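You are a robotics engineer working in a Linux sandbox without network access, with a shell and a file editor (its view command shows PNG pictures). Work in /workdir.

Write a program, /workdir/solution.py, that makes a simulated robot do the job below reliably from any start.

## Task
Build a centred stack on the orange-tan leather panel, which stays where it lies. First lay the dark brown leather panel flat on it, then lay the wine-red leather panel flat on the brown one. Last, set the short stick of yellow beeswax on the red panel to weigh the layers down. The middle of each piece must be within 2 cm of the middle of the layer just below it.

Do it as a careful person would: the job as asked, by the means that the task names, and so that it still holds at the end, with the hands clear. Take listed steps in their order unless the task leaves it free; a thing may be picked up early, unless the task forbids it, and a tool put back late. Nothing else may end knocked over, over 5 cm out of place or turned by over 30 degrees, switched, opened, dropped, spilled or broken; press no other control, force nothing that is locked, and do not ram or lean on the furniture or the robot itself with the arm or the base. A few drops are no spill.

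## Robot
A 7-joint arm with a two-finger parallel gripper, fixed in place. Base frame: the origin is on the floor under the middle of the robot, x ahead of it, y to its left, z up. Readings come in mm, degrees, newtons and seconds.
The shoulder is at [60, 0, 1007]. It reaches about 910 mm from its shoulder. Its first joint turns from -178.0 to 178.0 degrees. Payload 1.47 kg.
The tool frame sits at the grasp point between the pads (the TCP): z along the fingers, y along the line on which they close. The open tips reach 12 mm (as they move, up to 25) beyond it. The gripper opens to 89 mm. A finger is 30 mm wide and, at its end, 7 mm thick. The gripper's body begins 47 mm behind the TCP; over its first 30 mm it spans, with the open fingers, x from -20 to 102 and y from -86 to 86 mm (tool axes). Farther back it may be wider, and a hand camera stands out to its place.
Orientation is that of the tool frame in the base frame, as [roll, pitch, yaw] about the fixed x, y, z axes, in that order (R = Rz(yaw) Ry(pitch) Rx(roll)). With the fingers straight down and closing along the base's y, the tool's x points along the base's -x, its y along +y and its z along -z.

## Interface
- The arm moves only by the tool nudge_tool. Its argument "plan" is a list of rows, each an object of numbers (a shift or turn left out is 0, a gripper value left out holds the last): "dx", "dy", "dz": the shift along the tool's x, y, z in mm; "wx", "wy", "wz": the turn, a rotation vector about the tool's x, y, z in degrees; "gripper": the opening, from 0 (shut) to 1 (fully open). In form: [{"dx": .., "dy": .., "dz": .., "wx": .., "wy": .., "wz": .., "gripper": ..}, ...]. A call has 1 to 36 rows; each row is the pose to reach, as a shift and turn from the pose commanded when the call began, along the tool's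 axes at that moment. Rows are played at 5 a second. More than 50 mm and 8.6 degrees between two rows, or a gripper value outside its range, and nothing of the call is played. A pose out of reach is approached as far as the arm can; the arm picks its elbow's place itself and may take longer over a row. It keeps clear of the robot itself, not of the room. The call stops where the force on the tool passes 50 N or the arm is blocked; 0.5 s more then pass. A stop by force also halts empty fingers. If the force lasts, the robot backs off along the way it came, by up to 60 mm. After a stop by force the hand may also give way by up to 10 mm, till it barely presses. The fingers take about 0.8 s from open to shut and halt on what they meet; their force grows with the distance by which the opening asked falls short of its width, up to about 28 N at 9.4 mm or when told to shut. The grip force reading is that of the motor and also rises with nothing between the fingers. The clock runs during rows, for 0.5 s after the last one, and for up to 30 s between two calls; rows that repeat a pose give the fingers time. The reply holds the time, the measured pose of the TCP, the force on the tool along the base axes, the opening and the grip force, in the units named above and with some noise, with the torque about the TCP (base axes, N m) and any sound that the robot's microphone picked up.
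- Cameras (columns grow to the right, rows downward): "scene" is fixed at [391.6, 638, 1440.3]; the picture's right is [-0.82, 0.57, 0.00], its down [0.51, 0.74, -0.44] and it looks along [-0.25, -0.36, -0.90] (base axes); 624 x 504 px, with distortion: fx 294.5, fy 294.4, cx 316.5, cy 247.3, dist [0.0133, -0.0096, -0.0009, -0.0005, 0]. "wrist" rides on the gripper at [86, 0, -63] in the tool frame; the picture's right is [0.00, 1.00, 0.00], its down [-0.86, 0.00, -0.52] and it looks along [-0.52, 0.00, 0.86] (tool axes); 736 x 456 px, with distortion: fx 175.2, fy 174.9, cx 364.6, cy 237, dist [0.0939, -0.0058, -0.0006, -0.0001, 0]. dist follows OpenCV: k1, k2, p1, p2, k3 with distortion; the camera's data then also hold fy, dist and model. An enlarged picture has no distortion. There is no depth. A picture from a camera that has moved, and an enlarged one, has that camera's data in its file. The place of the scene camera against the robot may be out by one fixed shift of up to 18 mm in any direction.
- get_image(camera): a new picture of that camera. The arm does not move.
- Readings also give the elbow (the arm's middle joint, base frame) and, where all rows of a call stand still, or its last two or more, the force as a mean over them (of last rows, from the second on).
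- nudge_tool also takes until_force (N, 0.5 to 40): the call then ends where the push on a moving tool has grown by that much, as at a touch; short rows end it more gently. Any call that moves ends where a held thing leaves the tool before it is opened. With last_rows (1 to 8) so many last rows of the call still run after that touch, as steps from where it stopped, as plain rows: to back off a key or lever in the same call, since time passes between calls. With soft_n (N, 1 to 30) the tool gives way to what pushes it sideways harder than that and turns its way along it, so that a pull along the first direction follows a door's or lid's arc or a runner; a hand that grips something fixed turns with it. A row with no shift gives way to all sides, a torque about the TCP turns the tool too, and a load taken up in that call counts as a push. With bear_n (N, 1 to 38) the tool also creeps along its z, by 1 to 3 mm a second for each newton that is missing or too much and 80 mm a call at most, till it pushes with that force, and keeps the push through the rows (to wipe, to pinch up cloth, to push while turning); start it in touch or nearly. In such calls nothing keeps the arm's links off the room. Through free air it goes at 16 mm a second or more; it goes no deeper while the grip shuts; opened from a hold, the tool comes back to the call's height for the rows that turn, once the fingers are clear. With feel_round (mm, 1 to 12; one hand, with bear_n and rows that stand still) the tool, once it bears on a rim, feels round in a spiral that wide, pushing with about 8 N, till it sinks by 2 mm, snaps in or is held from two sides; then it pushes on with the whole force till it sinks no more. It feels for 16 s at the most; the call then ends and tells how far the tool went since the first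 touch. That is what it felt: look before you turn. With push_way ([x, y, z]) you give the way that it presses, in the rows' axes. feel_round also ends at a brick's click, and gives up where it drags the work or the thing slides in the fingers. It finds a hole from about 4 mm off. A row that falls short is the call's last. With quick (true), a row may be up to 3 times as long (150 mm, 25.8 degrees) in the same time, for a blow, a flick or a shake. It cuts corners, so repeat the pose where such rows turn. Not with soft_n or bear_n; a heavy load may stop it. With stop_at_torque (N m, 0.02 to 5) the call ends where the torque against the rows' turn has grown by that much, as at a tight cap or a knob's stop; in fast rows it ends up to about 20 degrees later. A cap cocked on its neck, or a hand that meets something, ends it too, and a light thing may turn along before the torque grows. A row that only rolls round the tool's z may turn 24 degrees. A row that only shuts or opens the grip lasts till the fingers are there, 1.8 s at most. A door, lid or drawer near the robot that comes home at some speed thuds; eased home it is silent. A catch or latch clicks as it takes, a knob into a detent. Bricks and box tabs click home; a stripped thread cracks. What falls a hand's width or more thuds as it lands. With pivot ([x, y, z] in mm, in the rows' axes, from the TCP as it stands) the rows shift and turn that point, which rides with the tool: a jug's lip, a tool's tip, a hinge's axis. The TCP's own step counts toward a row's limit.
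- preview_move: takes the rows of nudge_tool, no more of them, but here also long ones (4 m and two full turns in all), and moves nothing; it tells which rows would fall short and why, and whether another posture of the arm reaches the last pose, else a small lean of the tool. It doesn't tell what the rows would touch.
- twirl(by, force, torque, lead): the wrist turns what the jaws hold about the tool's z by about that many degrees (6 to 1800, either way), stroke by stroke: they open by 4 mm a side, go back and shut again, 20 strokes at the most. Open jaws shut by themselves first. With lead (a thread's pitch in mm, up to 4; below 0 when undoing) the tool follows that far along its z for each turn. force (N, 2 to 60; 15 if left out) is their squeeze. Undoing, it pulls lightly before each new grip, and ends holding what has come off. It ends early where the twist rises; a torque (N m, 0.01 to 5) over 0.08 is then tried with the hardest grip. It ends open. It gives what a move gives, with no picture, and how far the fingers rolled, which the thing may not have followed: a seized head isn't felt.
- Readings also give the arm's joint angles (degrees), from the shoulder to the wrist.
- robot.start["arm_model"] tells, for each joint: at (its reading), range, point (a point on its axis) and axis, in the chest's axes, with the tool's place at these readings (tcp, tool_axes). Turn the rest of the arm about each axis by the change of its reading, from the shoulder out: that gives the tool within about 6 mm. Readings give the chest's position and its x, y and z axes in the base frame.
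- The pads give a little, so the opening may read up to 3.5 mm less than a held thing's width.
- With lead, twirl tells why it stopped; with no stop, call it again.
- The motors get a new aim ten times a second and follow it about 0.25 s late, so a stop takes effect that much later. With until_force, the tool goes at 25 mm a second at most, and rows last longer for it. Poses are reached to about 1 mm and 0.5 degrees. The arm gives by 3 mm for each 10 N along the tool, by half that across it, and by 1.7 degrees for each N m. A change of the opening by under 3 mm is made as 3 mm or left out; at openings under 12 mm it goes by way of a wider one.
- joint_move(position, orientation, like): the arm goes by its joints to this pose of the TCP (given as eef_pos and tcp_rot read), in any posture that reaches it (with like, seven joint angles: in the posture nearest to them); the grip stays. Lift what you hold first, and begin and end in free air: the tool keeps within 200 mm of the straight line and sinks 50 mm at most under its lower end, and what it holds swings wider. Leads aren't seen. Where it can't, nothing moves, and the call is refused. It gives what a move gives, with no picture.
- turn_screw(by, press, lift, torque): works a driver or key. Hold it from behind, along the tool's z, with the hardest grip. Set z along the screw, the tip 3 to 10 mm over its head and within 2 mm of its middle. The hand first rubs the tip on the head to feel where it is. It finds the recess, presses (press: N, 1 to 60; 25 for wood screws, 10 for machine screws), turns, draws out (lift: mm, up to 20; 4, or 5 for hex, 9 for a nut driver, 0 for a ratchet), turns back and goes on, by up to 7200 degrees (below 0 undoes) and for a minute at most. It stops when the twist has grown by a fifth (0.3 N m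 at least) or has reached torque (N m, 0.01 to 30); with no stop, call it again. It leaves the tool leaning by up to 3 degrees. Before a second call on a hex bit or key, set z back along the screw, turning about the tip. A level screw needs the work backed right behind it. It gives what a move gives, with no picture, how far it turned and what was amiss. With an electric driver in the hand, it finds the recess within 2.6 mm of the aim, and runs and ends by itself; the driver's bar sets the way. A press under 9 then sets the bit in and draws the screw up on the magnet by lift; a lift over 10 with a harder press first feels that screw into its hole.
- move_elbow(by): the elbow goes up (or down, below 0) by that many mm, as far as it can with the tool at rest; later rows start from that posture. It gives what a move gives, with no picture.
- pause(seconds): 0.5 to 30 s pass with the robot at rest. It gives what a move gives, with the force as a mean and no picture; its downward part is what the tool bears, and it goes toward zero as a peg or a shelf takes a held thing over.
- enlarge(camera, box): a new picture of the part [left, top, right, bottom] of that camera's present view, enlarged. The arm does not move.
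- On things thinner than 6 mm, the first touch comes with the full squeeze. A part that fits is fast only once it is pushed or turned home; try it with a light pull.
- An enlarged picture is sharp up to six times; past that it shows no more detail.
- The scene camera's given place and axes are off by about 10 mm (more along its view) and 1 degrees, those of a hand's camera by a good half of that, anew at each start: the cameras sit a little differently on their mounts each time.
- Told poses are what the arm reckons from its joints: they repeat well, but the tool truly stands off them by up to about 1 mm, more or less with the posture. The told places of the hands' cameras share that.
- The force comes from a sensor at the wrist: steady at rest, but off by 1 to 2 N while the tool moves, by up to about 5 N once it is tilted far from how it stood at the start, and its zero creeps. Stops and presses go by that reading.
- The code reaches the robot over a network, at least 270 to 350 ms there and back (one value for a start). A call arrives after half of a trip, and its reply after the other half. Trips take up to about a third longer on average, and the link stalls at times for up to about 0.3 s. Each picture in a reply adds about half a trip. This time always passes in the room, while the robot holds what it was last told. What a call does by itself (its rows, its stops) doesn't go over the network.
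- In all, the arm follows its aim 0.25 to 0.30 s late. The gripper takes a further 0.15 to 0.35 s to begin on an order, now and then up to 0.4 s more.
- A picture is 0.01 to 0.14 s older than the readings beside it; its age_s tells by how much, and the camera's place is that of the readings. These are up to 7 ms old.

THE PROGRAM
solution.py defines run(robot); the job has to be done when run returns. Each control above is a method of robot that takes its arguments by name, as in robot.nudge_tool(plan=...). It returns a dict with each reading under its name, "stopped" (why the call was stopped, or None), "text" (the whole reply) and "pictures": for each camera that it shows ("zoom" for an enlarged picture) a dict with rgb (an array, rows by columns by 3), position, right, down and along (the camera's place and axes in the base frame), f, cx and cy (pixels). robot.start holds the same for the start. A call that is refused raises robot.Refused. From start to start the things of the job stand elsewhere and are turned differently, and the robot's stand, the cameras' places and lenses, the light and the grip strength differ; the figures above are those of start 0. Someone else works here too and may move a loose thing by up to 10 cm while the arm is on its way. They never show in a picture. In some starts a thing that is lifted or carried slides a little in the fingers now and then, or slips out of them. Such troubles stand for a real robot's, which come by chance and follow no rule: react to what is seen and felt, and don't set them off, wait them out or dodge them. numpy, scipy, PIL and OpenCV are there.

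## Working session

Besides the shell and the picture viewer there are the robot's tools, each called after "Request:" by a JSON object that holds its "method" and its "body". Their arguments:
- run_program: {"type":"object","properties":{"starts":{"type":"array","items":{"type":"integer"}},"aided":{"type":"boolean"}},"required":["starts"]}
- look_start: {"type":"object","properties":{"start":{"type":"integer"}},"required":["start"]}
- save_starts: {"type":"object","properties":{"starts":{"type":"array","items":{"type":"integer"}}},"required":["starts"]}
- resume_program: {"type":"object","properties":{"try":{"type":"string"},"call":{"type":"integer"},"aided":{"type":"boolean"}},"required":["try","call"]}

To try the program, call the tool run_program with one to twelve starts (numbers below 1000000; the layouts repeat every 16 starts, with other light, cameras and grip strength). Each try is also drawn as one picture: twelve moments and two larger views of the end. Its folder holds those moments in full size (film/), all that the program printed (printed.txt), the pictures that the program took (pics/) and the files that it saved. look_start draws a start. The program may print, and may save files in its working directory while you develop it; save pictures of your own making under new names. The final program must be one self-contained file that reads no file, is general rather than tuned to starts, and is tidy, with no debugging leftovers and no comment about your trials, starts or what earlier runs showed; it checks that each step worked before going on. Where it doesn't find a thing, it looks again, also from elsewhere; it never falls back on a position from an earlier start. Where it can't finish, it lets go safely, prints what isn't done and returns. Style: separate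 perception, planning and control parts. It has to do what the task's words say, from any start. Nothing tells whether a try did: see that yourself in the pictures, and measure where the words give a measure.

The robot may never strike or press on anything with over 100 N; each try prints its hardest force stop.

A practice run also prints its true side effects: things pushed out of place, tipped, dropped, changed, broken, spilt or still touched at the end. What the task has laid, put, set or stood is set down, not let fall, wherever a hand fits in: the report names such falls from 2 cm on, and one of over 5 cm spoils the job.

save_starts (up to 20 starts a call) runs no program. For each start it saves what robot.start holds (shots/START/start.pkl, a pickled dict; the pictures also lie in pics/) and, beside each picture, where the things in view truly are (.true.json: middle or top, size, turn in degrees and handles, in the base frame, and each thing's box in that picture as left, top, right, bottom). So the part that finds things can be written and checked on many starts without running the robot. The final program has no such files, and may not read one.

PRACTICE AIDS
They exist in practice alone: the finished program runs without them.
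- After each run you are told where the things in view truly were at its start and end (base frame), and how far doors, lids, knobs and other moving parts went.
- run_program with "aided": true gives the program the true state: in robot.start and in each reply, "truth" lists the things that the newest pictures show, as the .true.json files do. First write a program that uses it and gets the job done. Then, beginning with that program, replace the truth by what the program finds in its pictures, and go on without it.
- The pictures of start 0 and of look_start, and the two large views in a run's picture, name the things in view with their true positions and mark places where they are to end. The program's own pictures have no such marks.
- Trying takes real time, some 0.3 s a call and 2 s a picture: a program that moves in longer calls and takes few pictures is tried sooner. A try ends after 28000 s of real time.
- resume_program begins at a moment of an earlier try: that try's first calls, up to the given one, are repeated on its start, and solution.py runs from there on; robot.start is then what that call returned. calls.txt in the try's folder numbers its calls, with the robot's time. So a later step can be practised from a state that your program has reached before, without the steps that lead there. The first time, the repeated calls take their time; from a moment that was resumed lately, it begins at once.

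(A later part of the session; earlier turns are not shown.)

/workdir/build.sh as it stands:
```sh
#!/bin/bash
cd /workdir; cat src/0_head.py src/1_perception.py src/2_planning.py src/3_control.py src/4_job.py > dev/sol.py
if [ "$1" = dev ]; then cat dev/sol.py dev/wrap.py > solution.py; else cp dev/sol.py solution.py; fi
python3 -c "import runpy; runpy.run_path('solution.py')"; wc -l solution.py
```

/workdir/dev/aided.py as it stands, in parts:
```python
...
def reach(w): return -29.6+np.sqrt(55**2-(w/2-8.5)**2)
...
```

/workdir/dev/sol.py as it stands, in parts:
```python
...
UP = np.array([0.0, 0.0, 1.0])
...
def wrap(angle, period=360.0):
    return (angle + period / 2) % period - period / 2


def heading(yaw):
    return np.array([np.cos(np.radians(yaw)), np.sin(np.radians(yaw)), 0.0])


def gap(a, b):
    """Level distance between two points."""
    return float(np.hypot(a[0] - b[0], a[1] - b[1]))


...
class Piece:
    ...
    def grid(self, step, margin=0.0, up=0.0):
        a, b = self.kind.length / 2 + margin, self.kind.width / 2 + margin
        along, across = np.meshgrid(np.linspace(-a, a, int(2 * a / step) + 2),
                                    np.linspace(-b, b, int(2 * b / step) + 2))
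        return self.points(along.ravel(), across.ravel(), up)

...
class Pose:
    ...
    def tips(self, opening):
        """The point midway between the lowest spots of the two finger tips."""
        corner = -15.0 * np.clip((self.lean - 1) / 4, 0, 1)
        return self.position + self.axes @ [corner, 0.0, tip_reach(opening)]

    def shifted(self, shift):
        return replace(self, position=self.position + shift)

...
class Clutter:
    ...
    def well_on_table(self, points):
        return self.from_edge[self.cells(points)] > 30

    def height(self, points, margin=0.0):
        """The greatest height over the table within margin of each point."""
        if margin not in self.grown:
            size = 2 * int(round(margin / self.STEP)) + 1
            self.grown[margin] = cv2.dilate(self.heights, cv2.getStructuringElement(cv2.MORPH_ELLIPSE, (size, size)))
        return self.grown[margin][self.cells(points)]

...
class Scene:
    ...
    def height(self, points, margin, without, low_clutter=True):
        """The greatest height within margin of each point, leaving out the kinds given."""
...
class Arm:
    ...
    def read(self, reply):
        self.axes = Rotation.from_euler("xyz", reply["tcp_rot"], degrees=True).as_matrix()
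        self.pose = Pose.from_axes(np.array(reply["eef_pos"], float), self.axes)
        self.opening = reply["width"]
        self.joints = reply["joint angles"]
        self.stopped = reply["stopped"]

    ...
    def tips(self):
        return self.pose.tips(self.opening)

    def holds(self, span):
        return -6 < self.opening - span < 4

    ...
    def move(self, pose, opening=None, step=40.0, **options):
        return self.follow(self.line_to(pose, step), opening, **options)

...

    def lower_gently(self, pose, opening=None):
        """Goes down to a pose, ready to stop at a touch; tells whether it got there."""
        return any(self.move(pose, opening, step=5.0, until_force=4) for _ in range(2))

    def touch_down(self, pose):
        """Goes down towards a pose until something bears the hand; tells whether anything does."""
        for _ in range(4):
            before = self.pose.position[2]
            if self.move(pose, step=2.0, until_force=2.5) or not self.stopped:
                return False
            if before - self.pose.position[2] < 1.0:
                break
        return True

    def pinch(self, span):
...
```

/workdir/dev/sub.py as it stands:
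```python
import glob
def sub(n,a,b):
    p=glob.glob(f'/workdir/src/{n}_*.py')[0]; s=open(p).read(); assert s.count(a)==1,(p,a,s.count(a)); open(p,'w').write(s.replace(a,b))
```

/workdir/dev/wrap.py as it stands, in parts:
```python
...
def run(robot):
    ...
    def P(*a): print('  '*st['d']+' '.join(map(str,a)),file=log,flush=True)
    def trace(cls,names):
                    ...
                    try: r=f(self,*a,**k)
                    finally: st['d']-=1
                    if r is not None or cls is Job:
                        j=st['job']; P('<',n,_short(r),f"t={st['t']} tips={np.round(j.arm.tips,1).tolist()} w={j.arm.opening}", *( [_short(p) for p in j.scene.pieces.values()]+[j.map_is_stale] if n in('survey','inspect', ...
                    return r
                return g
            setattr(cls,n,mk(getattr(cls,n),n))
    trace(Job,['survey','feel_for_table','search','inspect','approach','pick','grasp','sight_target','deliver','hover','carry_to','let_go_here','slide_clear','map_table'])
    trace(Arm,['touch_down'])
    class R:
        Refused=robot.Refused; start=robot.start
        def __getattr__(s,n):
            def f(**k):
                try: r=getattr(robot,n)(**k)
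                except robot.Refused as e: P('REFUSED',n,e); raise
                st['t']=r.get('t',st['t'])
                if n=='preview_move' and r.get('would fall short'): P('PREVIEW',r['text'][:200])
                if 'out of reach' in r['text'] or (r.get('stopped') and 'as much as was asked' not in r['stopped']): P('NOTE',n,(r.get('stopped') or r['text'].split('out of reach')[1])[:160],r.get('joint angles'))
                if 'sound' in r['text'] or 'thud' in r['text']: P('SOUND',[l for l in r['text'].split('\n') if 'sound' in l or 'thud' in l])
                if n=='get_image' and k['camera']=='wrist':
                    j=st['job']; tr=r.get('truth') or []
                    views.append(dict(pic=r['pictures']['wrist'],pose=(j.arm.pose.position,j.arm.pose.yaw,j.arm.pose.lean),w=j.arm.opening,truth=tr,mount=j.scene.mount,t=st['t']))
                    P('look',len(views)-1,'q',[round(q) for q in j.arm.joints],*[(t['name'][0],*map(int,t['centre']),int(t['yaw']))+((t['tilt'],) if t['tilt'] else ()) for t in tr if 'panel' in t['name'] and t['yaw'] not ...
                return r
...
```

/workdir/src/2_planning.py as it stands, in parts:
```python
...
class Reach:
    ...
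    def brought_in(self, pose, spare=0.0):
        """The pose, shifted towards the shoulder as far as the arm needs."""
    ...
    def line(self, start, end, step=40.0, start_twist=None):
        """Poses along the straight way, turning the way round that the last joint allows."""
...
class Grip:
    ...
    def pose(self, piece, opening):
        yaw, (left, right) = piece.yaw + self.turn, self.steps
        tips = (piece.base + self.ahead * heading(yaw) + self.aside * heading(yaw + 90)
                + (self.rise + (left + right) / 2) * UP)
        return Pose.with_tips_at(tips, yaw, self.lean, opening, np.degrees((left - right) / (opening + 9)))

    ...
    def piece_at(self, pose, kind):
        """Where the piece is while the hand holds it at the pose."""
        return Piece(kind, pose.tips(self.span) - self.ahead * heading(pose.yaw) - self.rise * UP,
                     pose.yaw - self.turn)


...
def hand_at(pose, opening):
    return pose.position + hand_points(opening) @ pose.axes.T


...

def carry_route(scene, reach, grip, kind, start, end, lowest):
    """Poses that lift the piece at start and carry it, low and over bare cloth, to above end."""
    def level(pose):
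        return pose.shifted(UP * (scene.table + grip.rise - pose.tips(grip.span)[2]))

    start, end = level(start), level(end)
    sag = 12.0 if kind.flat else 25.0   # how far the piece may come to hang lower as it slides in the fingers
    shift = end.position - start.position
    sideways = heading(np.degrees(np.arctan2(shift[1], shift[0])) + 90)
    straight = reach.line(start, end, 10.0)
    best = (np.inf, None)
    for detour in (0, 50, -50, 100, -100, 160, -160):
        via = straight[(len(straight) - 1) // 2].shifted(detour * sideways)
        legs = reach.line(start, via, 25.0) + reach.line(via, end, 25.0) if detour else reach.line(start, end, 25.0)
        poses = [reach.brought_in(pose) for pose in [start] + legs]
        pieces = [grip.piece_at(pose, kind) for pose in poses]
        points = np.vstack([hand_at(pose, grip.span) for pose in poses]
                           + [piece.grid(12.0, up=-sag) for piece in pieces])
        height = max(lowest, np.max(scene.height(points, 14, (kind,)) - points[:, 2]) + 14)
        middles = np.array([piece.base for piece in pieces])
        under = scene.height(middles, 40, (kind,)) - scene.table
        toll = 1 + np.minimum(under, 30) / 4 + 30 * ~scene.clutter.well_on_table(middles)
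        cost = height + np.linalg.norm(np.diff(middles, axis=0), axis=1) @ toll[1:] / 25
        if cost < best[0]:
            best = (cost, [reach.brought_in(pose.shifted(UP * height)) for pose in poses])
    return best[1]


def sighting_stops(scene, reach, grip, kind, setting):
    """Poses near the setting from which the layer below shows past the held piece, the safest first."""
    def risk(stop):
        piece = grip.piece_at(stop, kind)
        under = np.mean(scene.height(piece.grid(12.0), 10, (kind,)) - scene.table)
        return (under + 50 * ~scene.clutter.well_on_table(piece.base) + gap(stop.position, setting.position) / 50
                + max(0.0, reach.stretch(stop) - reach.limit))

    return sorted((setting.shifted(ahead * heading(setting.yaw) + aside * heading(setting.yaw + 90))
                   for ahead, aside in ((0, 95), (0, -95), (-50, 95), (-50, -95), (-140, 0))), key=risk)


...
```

```bash
cd /workdir && grep -h "NOTE" runs/*/log.txt | cut -c1-110 | sed 's/\[.*//; s/^ *//' | sort | uniq -c | sort -rn | head -8; echo; grep -c PREVIEW runs/0{15,16,17,18,20,21,22,23,27}*/log.txt 2>/dev/null | grep -v ":0"; 
python3 - <<'EOF'
import sys
sys.path.insert(0,'dev')
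from sub import sub
src=open('src/2_planning.py').read()
a=src.index('def carry_route'); b=src.index('def sighting_stops')
new='''def carry_route(scene, reach, grip, kind, start, end, lowest):
    """Poses that lift the piece at start and carry it to above end, nowhere higher than needed."""
    def level(pose):
        return pose.shifted(UP * (scene.table + grip.rise - pose.tips(grip.span)[2]))

    def clearing_height(pose):
        sag = 12.0 if kind.flat else 21.0   # how far the piece may come to hang lower as it slides in the fingers
        points = np.vstack([hand_at(pose, grip.span), grip.piece_at(pose, kind).grid(12.0, up=-sag)])
        return max(lowest, np.max(scene.height(points, 14, (kind,)) - points[:, 2]) + 14)

    start, end = level(start), level(end)
    shift = end.position - start.position
    sideways = heading(np.degrees(np.arctan2(shift[1], shift[0])) + 90)
    straight = reach.line(start, end, 10.0)
    best = (np.inf, None)
    for detour in (0, 50, -50, 100, -100, 160, -160):
        via = straight[(len(straight) - 1) // 2].shifted(detour * sideways)
        legs = reach.line(start, via, 25.0) + reach.line(via, end, 25.0) if detour else reach.line(start, end, 25.0)
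        poses = [reach.brought_in(pose) for pose in [start] + legs]
        heights = ramped([clearing_height(pose) for pose in poses], 18.0)
        middles = np.array([grip.piece_at(pose, kind).base for pose in poses])
        under = scene.height(middles, 40, (kind,)) - scene.table
        toll = 1 + np.minimum(under, 30) / 4 + np.maximum(heights - 50, 0) / 4
        toll += 30 * ~scene.clutter.well_on_table(middles)
        cost = (heights.max() + heights[-1]) / 2 + np.linalg.norm(np.diff(middles, axis=0), axis=1) @ toll[1:] / 25
        if cost < best[0]:
            best = (cost, [reach.brought_in(pose.shifted(UP * height)) for pose, height in zip(poses, heights)])
    return best[1]


def ramped(heights, slope):
    """The heights, each held for a step before and after, and joined by ramps of that slope per step."""
    steps = np.arange(len(heights))
    return np.max(np.array(heights) - slope * np.maximum(np.abs(steps[:, None] - steps) - 1, 0), axis=1)


'''
open('src/2_planning.py','w').write(src[:a]+new+src[b:])
sub(3,'''    def lower_gently(self, pose, opening=None):
        """Goes down to a pose, ready to stop at a touch; tells whether it got there."""
        return any(self.move(pose, opening, step=5.0, until_force=4) for _ in range(2))

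    def touch_down(self, pose):
        """Goes down towards a pose until something bears the hand; tells whether anything does."""
        for _ in range(4):
            before = self.pose.position[2]
            if self.move(pose, step=2.0, until_force=2.5) or not self.stopped:
                return False
            if before - self.pose.position[2] < 1.0:
                break
        return True
''','''    def lower_gently(self, pose):
        """Goes down to a pose, ready to stop at a touch or a slip; tells whether it got there."""
        opening = self.opening
        return any(self.holds(opening) and self.move(pose, step=5.0, until_force=4) for _ in range(2))

    def touch_down(self, pose):
        """Goes down towards a pose until something bears the hand; tells whether anything does."""
        opening = self.opening
        for _ in range(4):
            before = self.pose.position[2]
            if self.move(pose, step=2.0, until_force=2.5) or not self.stopped or not self.holds(opening):
                return False
            if before - self.pose.position[2] < 1.0:
                break
        return True
''')
w=open('dev/wrap.py').read()
if 'ROUTE' not in w:
    w=w.replace("    trace(Arm,['touch_down'])\n","""    trace(Arm,['touch_down'])
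    global carry_route
    _cr=carry_route
    def carry_route(scene,reach,grip,kind,*a):
        r=_cr(scene,reach,grip,kind,*a); end=grip.piece_at(r[-1],kind).base
        P('ROUTE',kind.name[:3],' '.join(f"{gap(grip.piece_at(p,kind).base,end):.0f}:{grip.piece_at(p,kind).base[2]-scene.table:.0f}" for p in r))
        return r
""")
    open('dev/wrap.py','w').write(w)
EOF
grep -n "lower_gently\|touch_down" src/*.py; cat dev/last.sh; ./build.sh dev
```

```text
      7 NOTE nudge_tool stopped in row 6: the held thing left the tool; the commanded pose is now the measured one
      7 NOTE nudge_tool stopped in row 5: the held thing left the tool; the commanded pose is now the measured one
      5 NOTE nudge_tool stopped in row 8: the held thing left the tool; the commanded pose is now the measured one
      5 NOTE nudge_tool , approached as far as the arm can: row 1 (row 1: the arm would meet the robot's body; short
      4 NOTE nudge_tool stopped in row 3: the held thing left the tool; the commanded pose is now the measured one
      3 NOTE nudge_tool stopped in row 5: the held thing left the tool; the commanded pose is now the measured o
      2 NOTE nudge_tool stopped in row 9: the held thing left the tool; the commanded pose is now the measured o
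      2 NOTE nudge_tool stopped in row 8: the held thing left the tool; the commanded pose is now the measured o

runs/018_start103/log.txt:1
src/3_control.py:94:    def lower_gently(self, pose):
src/3_control.py:99:    def touch_down(self, pose):
src/4_job.py:137:            if not collides(scene, hand_at(pose, FEELING_OPENING), None) and arm.touch_down(pose.shifted(-UP * 40)):
src/4_job.py:147:        self.arm.lower_gently(pose.shifted(UP * 10))
src/4_job.py:254:        arrived = arm.lower_gently(ready)
src/4_job.py:275:            arm.touch_down(pose.shifted(UP * (-4.0 if on_table else 1.0)))
src/4_job.py:278:            arm.lower_gently(pose)
src/4_job.py:346:                arm.touch_down(pose.shifted(UP * (scene.table - goal.base[2] - 8)))
src/4_job.py:363:            self.arm.lower_gently(pose.shifted(UP * 10))
src/4_job.py:383:        arm.lower_gently(floor.shifted(UP * 10))
src/4_job.py:384:        arm.touch_down(floor.shifted(-UP * 8))
src/4_job.py:396:        if not scene.has_moved(self.look(), kind, by=15.0) and arm.touch_down(pose.shifted(-UP * 3)):
#!/bin/bash
cd /workdir; n=$(ls runs | tail -1 | cut -c1-3); for d in runs/${n}_*; do echo -n "== $(basename $d): "; dev/brief.sh $(basename $d); done
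1503 solution.py
```

Request:
{"method": "run_program", "body": {"starts": [2014,2006,2008,2012,2009,2013]}}

```text
start 2014: the program ran to its end; ended at 157 s after 83 calls; force stops 0; side effects: none; picture: runs/032_start2014/film.png
truly, at the start (base frame, mm): stiff leather panel middle [525.0, 379.0, 761.0], turned 176.0 degrees; stiff leather panel middle [633.0, 387.0, 761.0], turned -26.0 degrees; stiff leather panel middle [484.0, 219.0, 761.0], turned -175.0 degrees; beeswax block middle [357.0, 379.0, 770.0], turned 145.0 degrees; felt dauber middle [385.0, 313.0, 787.0], turned 180.0 degrees; nail brush middle [385.0, 183.0, 777.0], turned -90.0 degrees; stiff leather panel middle [585.0, 233.0, 761.0], turned 178.0 degrees
truly, at the end (base frame, mm): stiff leather panel middle [631.0, 386.0, 764.0], turned 154.0 degrees; stiff leather panel middle [633.0, 387.0, 761.0], turned -26.0 degrees; stiff leather panel middle [632.0, 386.0, 767.0], turned 154.0 degrees; beeswax block middle [633.0, 388.0, 779.0], turned 64.0 degrees; zip tape middle [759.0, 341.0, 762.0], turned to 0.0 degrees (shut 0.0, open 100.0); zip slider middle [759.0, 338.0, 762.0], slid to -0.0 (shut 0.0, open 312.0); zip pull middle [759.0, 326.0, 765.0], turned to -0.0 degrees (shut 0.0, open 165.0); zip tape middle [791.0, 364.0, 764.0], turned to 0.0 degrees (shut 0.0, open 100.0); stiff leather panel middle [585.0, 233.0, 761.0], turned 178.0 degrees; zip tape middle [756.0, 280.0, 761.0], turned to 0.0 degrees (shut 0.0, open 100.0); zip pull middle [814.0, 384.0, 765.0], turned to -0.0 degrees (shut 0.0, open 165.0); zip tape middle [789.0, 296.0, 763.0], turned to -0.0 degrees (shut 0.0, open 100.0); zip slider middle [813.0, 374.0, 762.0],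 slid to -0.0 (shut 0.0, open 364.0); zip tape middle [815.0, 359.0, 763.0], turned to -0.0 degrees (shut 0.0, open 100.0); zip tape middle [811.0, 299.0, 762.0], turned to 0.0 degrees (shut 0.0, open 100.0); zip pull middle [833.0, 402.0, 765.0], turned to -0.0 degrees (shut 0.0, open 165.0)
truly, parts that move: zip pull turns from 0 (shut) to 165 (open) degrees: -0 at the start, -0 to -0 on the way, -0 at the end; zip tape turns from 0 (shut) to 100 (open) degrees: 0 at the start, 0 to 0 on the way, 0 at the end; zip slider slides from 0 (shut) to 312 (open) mm: -0 at the start, -0 to -0 on the way, -0 at the end; zip tape turns from 0 (shut) to 100 (open) degrees: 0 at the start, 0 to 0 on the way, 0 at the end; zip tape turns from 0 (shut) to 100 (open) degrees: -0 at the start, -0 to -0 on the way, -0 at the end; zip tape turns from 0 (shut) to 100 (open) degrees: -0 at the start, -0 to -0 on the way, -0 at the end; zip tape turns from 0 (shut) to 100 (open) degrees: 0 at the start, 0 to 0 on the way, 0 at the end; zip tape turns from 0 (shut) to 100 (open) degrees: -0 at the start, -0 to -0 on the way, -0 at the end
The brown panel lies 2 mm off the middle of the orange panel.
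The red panel lies 1 mm off the middle of the brown panel.
The beeswax lies 0 mm off the middle of the red panel.

start 2006: the program ran to its end; ended at 137 s after 72 calls; force stops 0; side effects: none; picture: runs/032_start2006/film.png
truly, at the start (base frame, mm): stiff leather panel middle [162.0, 627.0, 761.0], turned -139.0 degrees; stiff leather panel middle [280.0, 710.0, 761.0], turned -153.0 degrees; stiff leather panel middle [295.0, 433.0, 761.0], turned -130.0 degrees; beeswax block middle [164.0, 484.0, 770.0], turned 43.0 degrees; nail brush middle [281.0, 334.0, 777.0], turned -45.0 degrees; felt dauber middle [189.0, 426.0, 787.0], turned -135.0 degrees; empty bobbin middle [419.0, 359.0, 766.0], turned -55.0 degrees; empty bobbin middle [455.0, 394.0, 766.0], turned -95.0 degrees; stiff leather panel middle [387.0, 511.0, 761.0], turned -137.0 degrees; empty bobbin middle [490.0, 429.0, 766.0], turned -135.0 degrees; job card middle [512.0, 311.0, 761.0], turned -131.0 degrees; ink pad middle [500.0, 157.0, 768.0], turned -135.0 degrees
truly, at the end (base frame, mm): stiff leather panel middle [279.0, 710.0, 764.0], turned -153.0 degrees; stiff leather panel middle [280.0, 710.0, 761.0], turned -153.0 degrees; stiff leather panel middle [279.0, 710.0, 767.0], turned -153.0 degrees; beeswax block middle [278.0, 711.0, 779.0], turned 87.0 degrees; zip pull middle [376.0, 768.0, 765.0], turned to -0.0 degrees (shut 0.0, open 165.0); zip tape middle [366.0, 778.0, 762.0], turned to 0.0 degrees (shut 0.0, open 100.0); zip slider middle [368.0, 776.0, 762.0], slid to -0.0 (shut 0.0, open 312.0); zip tape middle [406.0, 733.0, 761.0], turned to 0.0 degrees (shut 0.0, open 100.0); zip tape middle [372.0, 817.0, 764.0], turned to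 0.0 degrees (shut 0.0, open 100.0); zip tape middle [419.0, 767.0, 763.0], turned to -0.0 degrees (shut 0.0, open 100.0); zip pull middle [374.0, 848.0, 765.0], turned to -0.0 degrees (shut 0.0, open 165.0); zip slider middle [381.0, 840.0, 762.0], slid to -0.0 (shut 0.0, open 364.0); zip tape middle [392.0, 831.0, 763.0], turned to -0.0 degrees (shut 0.0, open 100.0); zip tape middle [432.0, 785.0, 762.0], turned to 0.0 degrees (shut 0.0, open 100.0); zip tape middle [443.0, 686.0, 762.0], turned to -0.0 degrees (shut 0.0, open 100.0); zip tape middle [399.0, 847.0, 761.0], turned to -0.0 degrees (shut 0.0, open 100.0)
truly, parts that move: zip pull turns from 0 (shut) to 165 (open) degrees: -0 at the start, -0 to -0 on the way, -0 at the end; zip tape turns from 0 (shut) to 100 (open) degrees: 0 at the start, 0 to 0 on the way, 0 at the end; zip slider slides from 0 (shut) to 312 (open) mm: -0 at the start, -0 to -0 on the way, -0 at the end; zip tape turns from 0 (shut) to 100 (open) degrees: 0 at the start, 0 to 0 on the way, 0 at the end; zip tape turns from 0 (shut) to 100 (open) degrees: -0 at the start, -0 to -0 on the way, -0 at the end; zip tape turns from 0 (shut) to 100 (open) degrees: -0 at the start, -0 to -0 on the way, -0 at the end; zip tape turns from 0 (shut) to 100 (open) degrees: 0 at the start, 0 to 0 on the way, 0 at the end; zip tape turns from 0 (shut) to 100 (open) degrees: 0 at the start, 0 to 0 on the way, 0 at the end
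The brown panel lies 0 mm off the middle of the orange panel.
The red panel lies 1 mm off the middle of the brown panel.
The beeswax lies 1 mm off the middle of the red panel.

start 2008: the program ran to its end; ended at 167 s after 85 calls; force stops 0; side effects: none; picture: runs/032_start2008/film.png
truly, at the start (base frame, mm): stiff leather panel middle [201.0, 632.0, 761.0], turned -139.0 degrees; stiff leather panel middle [77.0, 565.0, 761.0], turned -96.0 degrees; stiff leather panel middle [427.0, 450.0, 761.0], turned -130.0 degrees; beeswax block middle [168.0, 413.0, 770.0], turned 3.0 degrees; felt dauber middle [148.0, 326.0, 787.0], turned -135.0 degrees; nail brush middle [240.0, 234.0, 777.0], turned -45.0 degrees; stiff leather panel middle [346.0, 411.0, 761.0], turned -137.0 degrees; empty bobbin middle [378.0, 259.0, 766.0], turned -55.0 degrees; empty bobbin middle [413.0, 294.0, 766.0], turned -95.0 degrees
truly, at the end (base frame, mm): stiff leather panel middle [76.0, 565.0, 764.0], turned -96.0 degrees; stiff leather panel middle [77.0, 565.0, 761.0], turned -96.0 degrees; stiff leather panel middle [76.0, 564.0, 767.0], turned -96.0 degrees; beeswax block middle [76.0, 565.0, 779.0], turned -5.0 degrees; felt dauber middle [148.0, 326.0, 787.0], turned -135.0 degrees; zip tape middle [295.0, 707.0, 762.0], turned to 0.0 degrees (shut 0.0, open 100.0); zip slider middle [298.0, 705.0, 762.0], slid to 0.0 (shut 0.0, open 312.0); zip pull middle [305.0, 697.0, 765.0], turned to -0.0 degrees (shut 0.0, open 165.0); zip tape middle [336.0, 662.0, 761.0], turned to 0.0 degrees (shut 0.0, open 100.0); zip tape middle [301.0, 746.0, 764.0], turned to 0.0 degrees (shut 0.0, open 100.0); zip tape middle [373.0, 615.0, 762.0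], turned to -0.0 degrees (shut 0.0, open 100.0); zip tape middle [349.0, 697.0, 763.0], turned to -0.1 degrees (shut 0.0, open 100.0); stiff leather panel middle [346.0, 411.0, 761.0], turned -137.0 degrees; zip tape middle [322.0, 760.0, 763.0], turned to -0.0 degrees (shut 0.0, open 100.0); zip tape middle [361.0, 714.0, 762.0], turned to 0.0 degrees (shut 0.0, open 100.0); fine metal zip middle [393.0, 652.0, 764.0], turned -135.0 degrees
truly, parts that move: zip tape turns from 0 (shut) to 100 (open) degrees: -0 at the start, -0 to -0 on the way, -0 at the end; zip tape turns from 0 (shut) to 100 (open) degrees: 0 at the start, 0 to 0 on the way, 0 at the end; zip tape turns from 0 (shut) to 100 (open) degrees: 0 at the start, 0 to 0 on the way, 0 at the end; zip tape turns from 0 (shut) to 100 (open) degrees: -0 at the start, -0 to -0 on the way, -0 at the end; zip tape turns from 0 (shut) to 100 (open) degrees: -0.1 at the start, -0.1 to -0.1 on the way, -0.1 at the end; zip tape turns from 0 (shut) to 100 (open) degrees: -0 at the start, -0 to -0 on the way, -0 at the end; zip tape turns from 0 (shut) to 100 (open) degrees: 0 at the start, 0 to 0.2 on the way, 0.2 at the end; zip tape turns from 0 (shut) to 100 (open) degrees: 0 at the start, 0 to 0 on the way, 0 at the end
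The brown panel lies 1 mm off the middle of the orange panel.
The red panel lies 1 mm off the middle of the brown panel.
The beeswax lies 0 mm off the middle of the red panel.

start 2012: the program ran to its end; ended at 132 s after 67 calls; force stops 0; side effects: none; picture: runs/032_start2012/film.png
truly, at the start (base frame, mm): stiff leather panel middle [100.0, 617.0, 761.0], turned -139.0 degrees; stiff leather panel middle [197.0, 462.0, 761.0], turned -20.0 degrees; stiff leather panel middle [281.0, 361.0, 761.0], turned -130.0 degrees; beeswax block middle [68.0, 372.0, 770.0], turned 41.0 degrees; nail brush middle [231.0, 243.0, 777.0], turned -45.0 degrees; felt dauber middle [139.0, 334.0, 787.0], turned -135.0 degrees; empty bobbin middle [369.0, 267.0, 766.0], turned -55.0 degrees; stiff leather panel middle [337.0, 419.0, 761.0], turned -137.0 degrees; empty bobbin middle [404.0, 303.0, 766.0], turned -95.0 degrees; empty bobbin middle [440.0, 338.0, 766.0], turned -135.0 degrees; job card middle [462.0, 220.0, 761.0], turned -131.0 degrees; zip tape middle [449.0, 513.0, 762.0], turned to -0.0 degrees (shut 0.0, open 100.0); zip tape middle [491.0, 463.0, 763.0], turned to -0.0 degrees (shut 0.0, open 100.0); lower zip slider middle [493.0, 463.0, 762.0], slid to -0.0 (shut 0.0, open 344.0); zip tape middle [412.0, 558.0, 762.0], turned to 0.0 degrees (shut 0.0, open 100.0); ink pad middle [450.0, 66.0, 768.0], turned -135.0 degrees
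truly, at the end (base frame, mm): stiff leather panel middle [198.0, 463.0, 764.0], turned 160.0 degrees; stiff leather panel middle [189.0, 467.0, 767.0], turned 160.0 degrees; beeswax block middle [190.0, 469.0, 779.0], turned 70.0 degrees; felt dauber middle [139.0, 334.0, 787.0], turned -135.0 degrees; stiff leather panel middle [335.0, 416.0, 761.0], turned -137.0 degrees; nail brush middle [231.0, 243.0, 777.0], turned -45.0 degrees; two-way coil zip middle [373.0, 603.0, 764.0], turned -135.0 degrees; zip tape middle [337.0, 650.0, 762.0], turned to -0.0 degrees (shut 0.0, open 100.0); zip tape middle [412.0, 558.0, 762.0], turned to 0.0 degrees (shut 0.0, open 100.0); zip pull middle [405.0, 604.0, 765.0], turned to -0.0 degrees (shut 0.0, open 165.0); zip slider middle [410.0, 598.0, 762.0], slid to 0.0 (shut 0.0, open 103.0); zip tape middle [300.0, 697.0, 761.0], turned to 0.0 degrees (shut 0.0, open 100.0); zip tape middle [417.0, 595.0, 761.0], turned to 0.0 degrees (shut 0.0, open 100.0); zip tape middle [449.0, 513.0, 762.0], turned to -0.0 degrees (shut 0.0, open 100.0); zip tape middle [394.0, 637.0, 765.0], turned to -0.1 degrees (shut 0.0, open 100.0); zip pull middle [395.0, 639.0, 768.0], turned to -0.0 degrees (shut 0.0, open 165.0)
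truly, parts that move: zip tape turns from 0 (shut) to 100 (open) degrees: -0 at the start, -0 to -0 on the way, -0 at the end; zip tape turns from 0 (shut) to 100 (open) degrees: -0 at the start, -0 to -0 on the way, -0 at the end; lower zip slider slides from 0 (shut) to 344 (open) mm: -0 at the start, -0 to -0 on the way, -0 at the end; zip tape turns from 0 (shut) to 100 (open) degrees: 0 at the start, 0 to 0 on the way, 0 at the end; zip tape turns from 0 (shut) to 100 (open) degrees: -0 at the start, -0 to -0 on the way, -0 at the end; zip tape turns from 0 (shut) to 100 (open) degrees: 0 at the start, 0 to 0 on the way, 0 at the end; zip pull turns from 0 (shut) to 165 (open) degrees: -0 at the start, -0 to -0 on the way, -0 at the end; zip slider slides from 0 (shut) to 312 (open) mm: -0 at the start, -0 to -0 on the way, -0 at the end
The brown panel lies 2 mm off the middle of the orange panel.
The red panel lies 9 mm off the middle of the brown panel.
The beeswax lies 1 mm off the middle of the red panel.

start 2009: the program ran to its end; ended at 136 s after 72 calls; force stops 0; side effects: none; picture: runs/032_start2009/film.png
truly, at the start (base frame, mm): stiff leather panel middle [-16.0, 610.0, 761.0], turned -139.0 degrees; stiff leather panel middle [425.0, 576.0, 761.0], turned -133.0 degrees; stiff leather panel middle [230.0, 675.0, 761.0], turned -130.0 degrees; beeswax block middle [118.0, 753.0, 770.0], turned 169.0 degrees; felt dauber middle [139.0, 476.0, 787.0], turned -135.0 degrees; nail brush middle [231.0, 384.0, 777.0], turned -45.0 degrees
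truly, at the end (base frame, mm): stiff leather panel middle [425.0, 576.0, 764.0], turned -133.0 degrees; stiff leather panel middle [425.0, 576.0, 761.0], turned -133.0 degrees; stiff leather panel middle [425.0, 576.0, 767.0], turned -133.0 degrees; beeswax block middle [427.0, 577.0, 779.0], turned 136.0 degrees; zip tape middle [485.0, 619.0, 762.0], turned to -0.0 degrees (shut 0.0, open 100.0); zip tape middle [447.0, 664.0, 762.0], turned to 0.0 degrees (shut 0.0, open 100.0); zip tape middle [526.0, 570.0, 763.0], turned to -0.0 degrees (shut 0.0, open 100.0); gold-toothed zip middle [491.0, 658.0, 762.0], turned -135.0 degrees; lower zip slider middle [528.0, 569.0, 762.0], slid to -0.0 (shut 0.0, open 344.0); empty bobbin middle [440.0, 479.0, 766.0], turned -135.0 degrees; stiff leather panel middle [337.0, 561.0, 761.0], turned -137.0 degrees; lower zip pull middle [533.0, 563.0, 765.0], turned to -0.0 degrees (shut 0.0, open 165.0); zip tape middle [537.0, 608.0, 762.0], turned to 0.0 degrees (shut 0.0, open 100.0); zip tape middle [452.0, 701.0, 761.0], turned to 0.0 degrees (shut 0.0, open 100.0); zip slider middle [446.0, 704.0, 762.0], slid to 0.0 (shut 0.0, open 103.0); zip pull middle [441.0, 710.0, 765.0], turned to -0.0 degrees (shut 0.0, open 165.0)
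truly, parts that move: zip tape turns from 0 (shut) to 100 (open) degrees: 0 at the start, 0 to 0 on the way, 0 at the end; zip tape turns from 0 (shut) to 100 (open) degrees: -0 at the start, -0 to -0 on the way, -0 at the end; zip pull turns from 0 (shut) to 165 (open) degrees: -0 at the start, -0 to -0 on the way, -0 at the end; zip slider slides from 0 (shut) to 312 (open) mm: -0 at the start, -0 to -0 on the way, -0 at the end; zip tape turns from 0 (shut) to 100 (open) degrees: 0 at the start, 0 to 0 on the way, 0 at the end; zip tape turns from 0 (shut) to 100 (open) degrees: -0 at the start, -0 to -0 on the way, -0 at the end; zip tape turns from 0 (shut) to 100 (open) degrees: -0.1 at the start, -0.1 to -0.1 on the way, -0.1 at the end; zip tape turns from 0 (shut) to 100 (open) degrees: 0 at the start, 0 to 0 on the way, 0 at the end
The brown panel lies 1 mm off the middle of the orange panel.
The red panel lies 0 mm off the middle of the brown panel.
The beeswax lies 1 mm off the middle of the red panel.

start 2013: the program ran to its end; ended at 155 s after 81 calls; force stops 0; side effects: none; picture: runs/032_start2013/film.png
truly, at the start (base frame, mm): stiff leather panel middle [435.0, 440.0, 761.0], turned 176.0 degrees; stiff leather panel middle [602.0, 412.0, 761.0], turned 90.0 degrees; stiff leather panel middle [430.0, 300.0, 761.0], turned -175.0 degrees; beeswax block middle [335.0, 470.0, 770.0], turned -100.0 degrees; nail brush middle [335.0, 230.0, 777.0], turned -90.0 degrees; felt dauber middle [335.0, 360.0, 787.0], turned 180.0 degrees; empty bobbin middle [450.0, 150.0, 766.0], turned -100.0 degrees; stiff leather panel middle [535.0, 280.0, 761.0], turned 178.0 degrees; empty bobbin middle [500.0, 150.0, 766.0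], turned -140.0 degrees; empty bobbin middle [550.0, 150.0, 766.0], turned 180.0 degrees; job card middle [482.0, 51.0, 761.0], turned -176.0 degrees; ink pad middle [365.0, -50.0, 768.0], turned 180.0 degrees; zip tape middle [699.0, 271.0, 762.0], turned to -0.0 degrees (shut 0.0, open 100.0); two-way coil zip middle [690.0, 213.0, 764.0], turned 180.0 degrees; zip tape middle [706.0, 330.0, 761.0], turned to 0.0 degrees (shut 0.0, open 100.0); zip tape middle [685.0, 153.0, 762.0], turned to 0.0 degrees (shut 0.0, open 100.0)
truly, at the end (base frame, mm): stiff leather panel middle [602.0, 411.0, 764.0], turned 89.0 degrees; stiff leather panel middle [604.0, 412.0, 767.0], turned 89.0 degrees; beeswax block middle [607.0, 411.0, 779.0], turned 179.0 degrees; zip pull middle [709.0, 376.0, 765.0], turned to -0.0 degrees (shut 0.0, open 165.0); zip tape middle [709.0, 391.0, 762.0], turned to 0.0 degrees (shut 0.0, open 100.0); zip slider middle [709.0, 388.0, 762.0], slid to -0.0 (shut 0.0, open 312.0); zip tape middle [706.0, 330.0, 761.0], turned to 0.0 degrees (shut 0.0, open 100.0); zip tape middle [741.0, 414.0, 764.0], turned to 0.0 degrees (shut 0.0, open 100.0); zip tape middle [739.0, 346.0, 763.0], turned to -0.0 degrees (shut 0.0, open 100.0); stiff leather panel middle [535.0, 280.0, 761.0], turned 178.0 degrees; zip pull middle [764.0, 434.0, 765.0], turned to -0.0 degrees (shut 0.0, open 165.0); zip slider middle [763.0, 424.0, 762.0], slid to -0.0 (shut 0.0, open 364.0); zip tape middle [765.0, 409.0, 763.0], turned to -0.0 degrees (shut 0.0, open 100.0); zip tape middle [761.0, 349.0, 762.0], turned to 0.0 degrees (shut 0.0, open 100.0); zip tape middle [699.0, 271.0, 762.0], turned to -0.0 degrees (shut 0.0, open 100.0); fine metal zip middle [739.0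, 282.0, 764.0], turned -180.0 degrees
truly, parts that move: zip tape turns from 0 (shut) to 100 (open) degrees: -0 at the start, -0 to -0 on the way, -0 at the end; zip tape turns from 0 (shut) to 100 (open) degrees: 0 at the start, 0 to 0 on the way, 0 at the end; zip tape turns from 0 (shut) to 100 (open) degrees: 0 at the start, 0 to 0 on the way, 0 at the end; zip tape turns from 0 (shut) to 100 (open) degrees: 0 at the start, 0 to 0 on the way, 0 at the end; zip tape turns from 0 (shut) to 100 (open) degrees: 0 at the start, 0 to 0 on the way, 0 at the end; zip tape turns from 0 (shut) to 100 (open) degrees: -0 at the start, -0 to -0 on the way, -0 at the end; zip tape turns from 0 (shut) to 100 (open) degrees: -0 at the start, -0 to -0 on the way, -0 at the end; zip tape turns from 0 (shut) to 100 (open) degrees: 0 at the start, 0 to 0 on the way, 0 at the end
The brown panel lies 1 mm off the middle of the orange panel.
The red panel lies 1 mm off the middle of the brown panel.
The beeswax lies 1 mm off the middle of the red panel.
```

```bash
cd /workdir && for d in runs/032_*; do echo "== $d"; grep -h "ROUTE\|NOTE\|PREVIEW\|REFUSED" $d/log.txt | sed 's/^ *//' | cut -c1-200; done
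```

```text
== runs/032_start2006
ROUTE bro 142:34 119:34 95:34 71:34 47:34 24:30 0:30
ROUTE red 278:36 255:36 232:34 208:34 185:34 162:34 139:34 116:34 93:34 70:34 46:32 23:32 0:32
ROUTE bee 254:43 231:43 208:43 186:43 162:43 139:35 116:44 93:44 70:44 47:44 23:44 0:44
== runs/032_start2008
ROUTE bro 141:30 121:34 101:34 80:34 60:34 40:34 20:34 0:34
NOTE nudge_tool stopped in row 4: the held thing left the tool; the commanded pose is now the measured one [76.0, 40.1, 4.7, 85.8, -4.1, 54.3, -58.5]
ROUTE bro 142:30 122:34 101:34 81:34 61:34 41:34 20:34 0:34
ROUTE red 369:34 348:34 328:34 308:34 289:34 270:34 252:34 236:34 220:34 207:34 184:34 161:32 138:32 115:32 92:32 69:34 46:34 23:34 0:34
ROUTE bee 177:43 160:43 143:43 128:43 114:43 102:35 81:44 61:44 41:44 20:44 0:44
== runs/032_start2009
ROUTE bro 441:34 417:34 392:34 368:30 343:30 319:30 294:30 270:30 245:34 221:34 196:34 172:34 147:34 123:34 98:34 74:34 49:34 25:34 0:34
ROUTE red 219:34 198:34 177:34 156:34 136:34 115:34 96:34 72:34 48:34 24:34 0:34
ROUTE bee 354:35 331:35 310:35 288:35 266:35 245:35 224:35 204:35 184:35 161:35 138:35 115:44 92:44 69:44 46:44 23:44 0:44
== runs/032_start2012
ROUTE bro 182:30 162:30 142:30 122:30 101:30 81:30 61:30 41:30 20:30 0:30
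ROUTE red 131:34 118:34 105:34 92:34 78:34 65:34 52:34 39:34 26:32 13:32 0:32
NOTE nudge_tool stopped in row 3: the held thing left the tool; the commanded pose is now the measured one [72.3, 17.9, 1.1, 125.3, -0.4, 36.9, 3.8]
ROUTE bee 156:43 134:44 112:44 89:44 67:44 45:44 22:44 0:44
== runs/032_start2013
ROUTE bro 169:34 156:34 143:34 130:34 117:34 104:34 91:34 78:34 65:34 52:30 39:30 26:30 13:30 0:30
ROUTE red 205:34 192:34 179:30 166:34 154:34 142:34 130:34 119:34 109:34 94:34 79:34 63:34 47:34 32:34 16:32 0:32
ROUTE bee 216:43 197:43 177:35 157:35 138:35 118:44 98:44 79:44 59:44 39:44 20:44 0:44
== runs/032_start2014
ROUTE bro 107:34 86:34 64:34 43:34 21:34 0:34
ROUTE red 223:30 203:30 185:30 166:34 149:34 132:34 117:34 94:34 70:34 47:34 23:34 0:34
ROUTE bee 275:94 252:94 229:76 206:58 183:43 160:35 138:35 115:35 92:44 69:44 46:44 23:44 0:44
NOTE nudge_tool stopped in row 17: the held thing left the tool; the commanded pose is now the measured one [44.1, 40.7, -10.0, 80.8, 7.8, 59.1, -49.1]
ROUTE bee 108:44 86:44 65:44 43:44 22:44 0:44
```

```bash
cd /workdir && python3 - <<'EOF'
import sys
sys.path.insert(0,'dev')
from sub import sub
sub(2,'''    def clearing_height(pose):
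''','''    def clearing_height(pose, margin):
''')
sub(2,'''np.max(scene.height(points, 14, (kind,)) - points[:, 2]) + 14)

    start''','''np.max(scene.height(points, margin, (kind,)) - points[:, 2]) + 14)

    start''')
sub(2,'''        heights = ramped([clearing_height(pose) for pose in poses], 18.0)
''','''        margins = [0] + [14] * (len(poses) - 2) + [0]   # at both ends the hand goes straight up or down
        heights = ramped(list(map(clearing_height, poses, margins)), 18.0)
''')
EOF
./build.sh dev
```

```text
1504 solution.py
```

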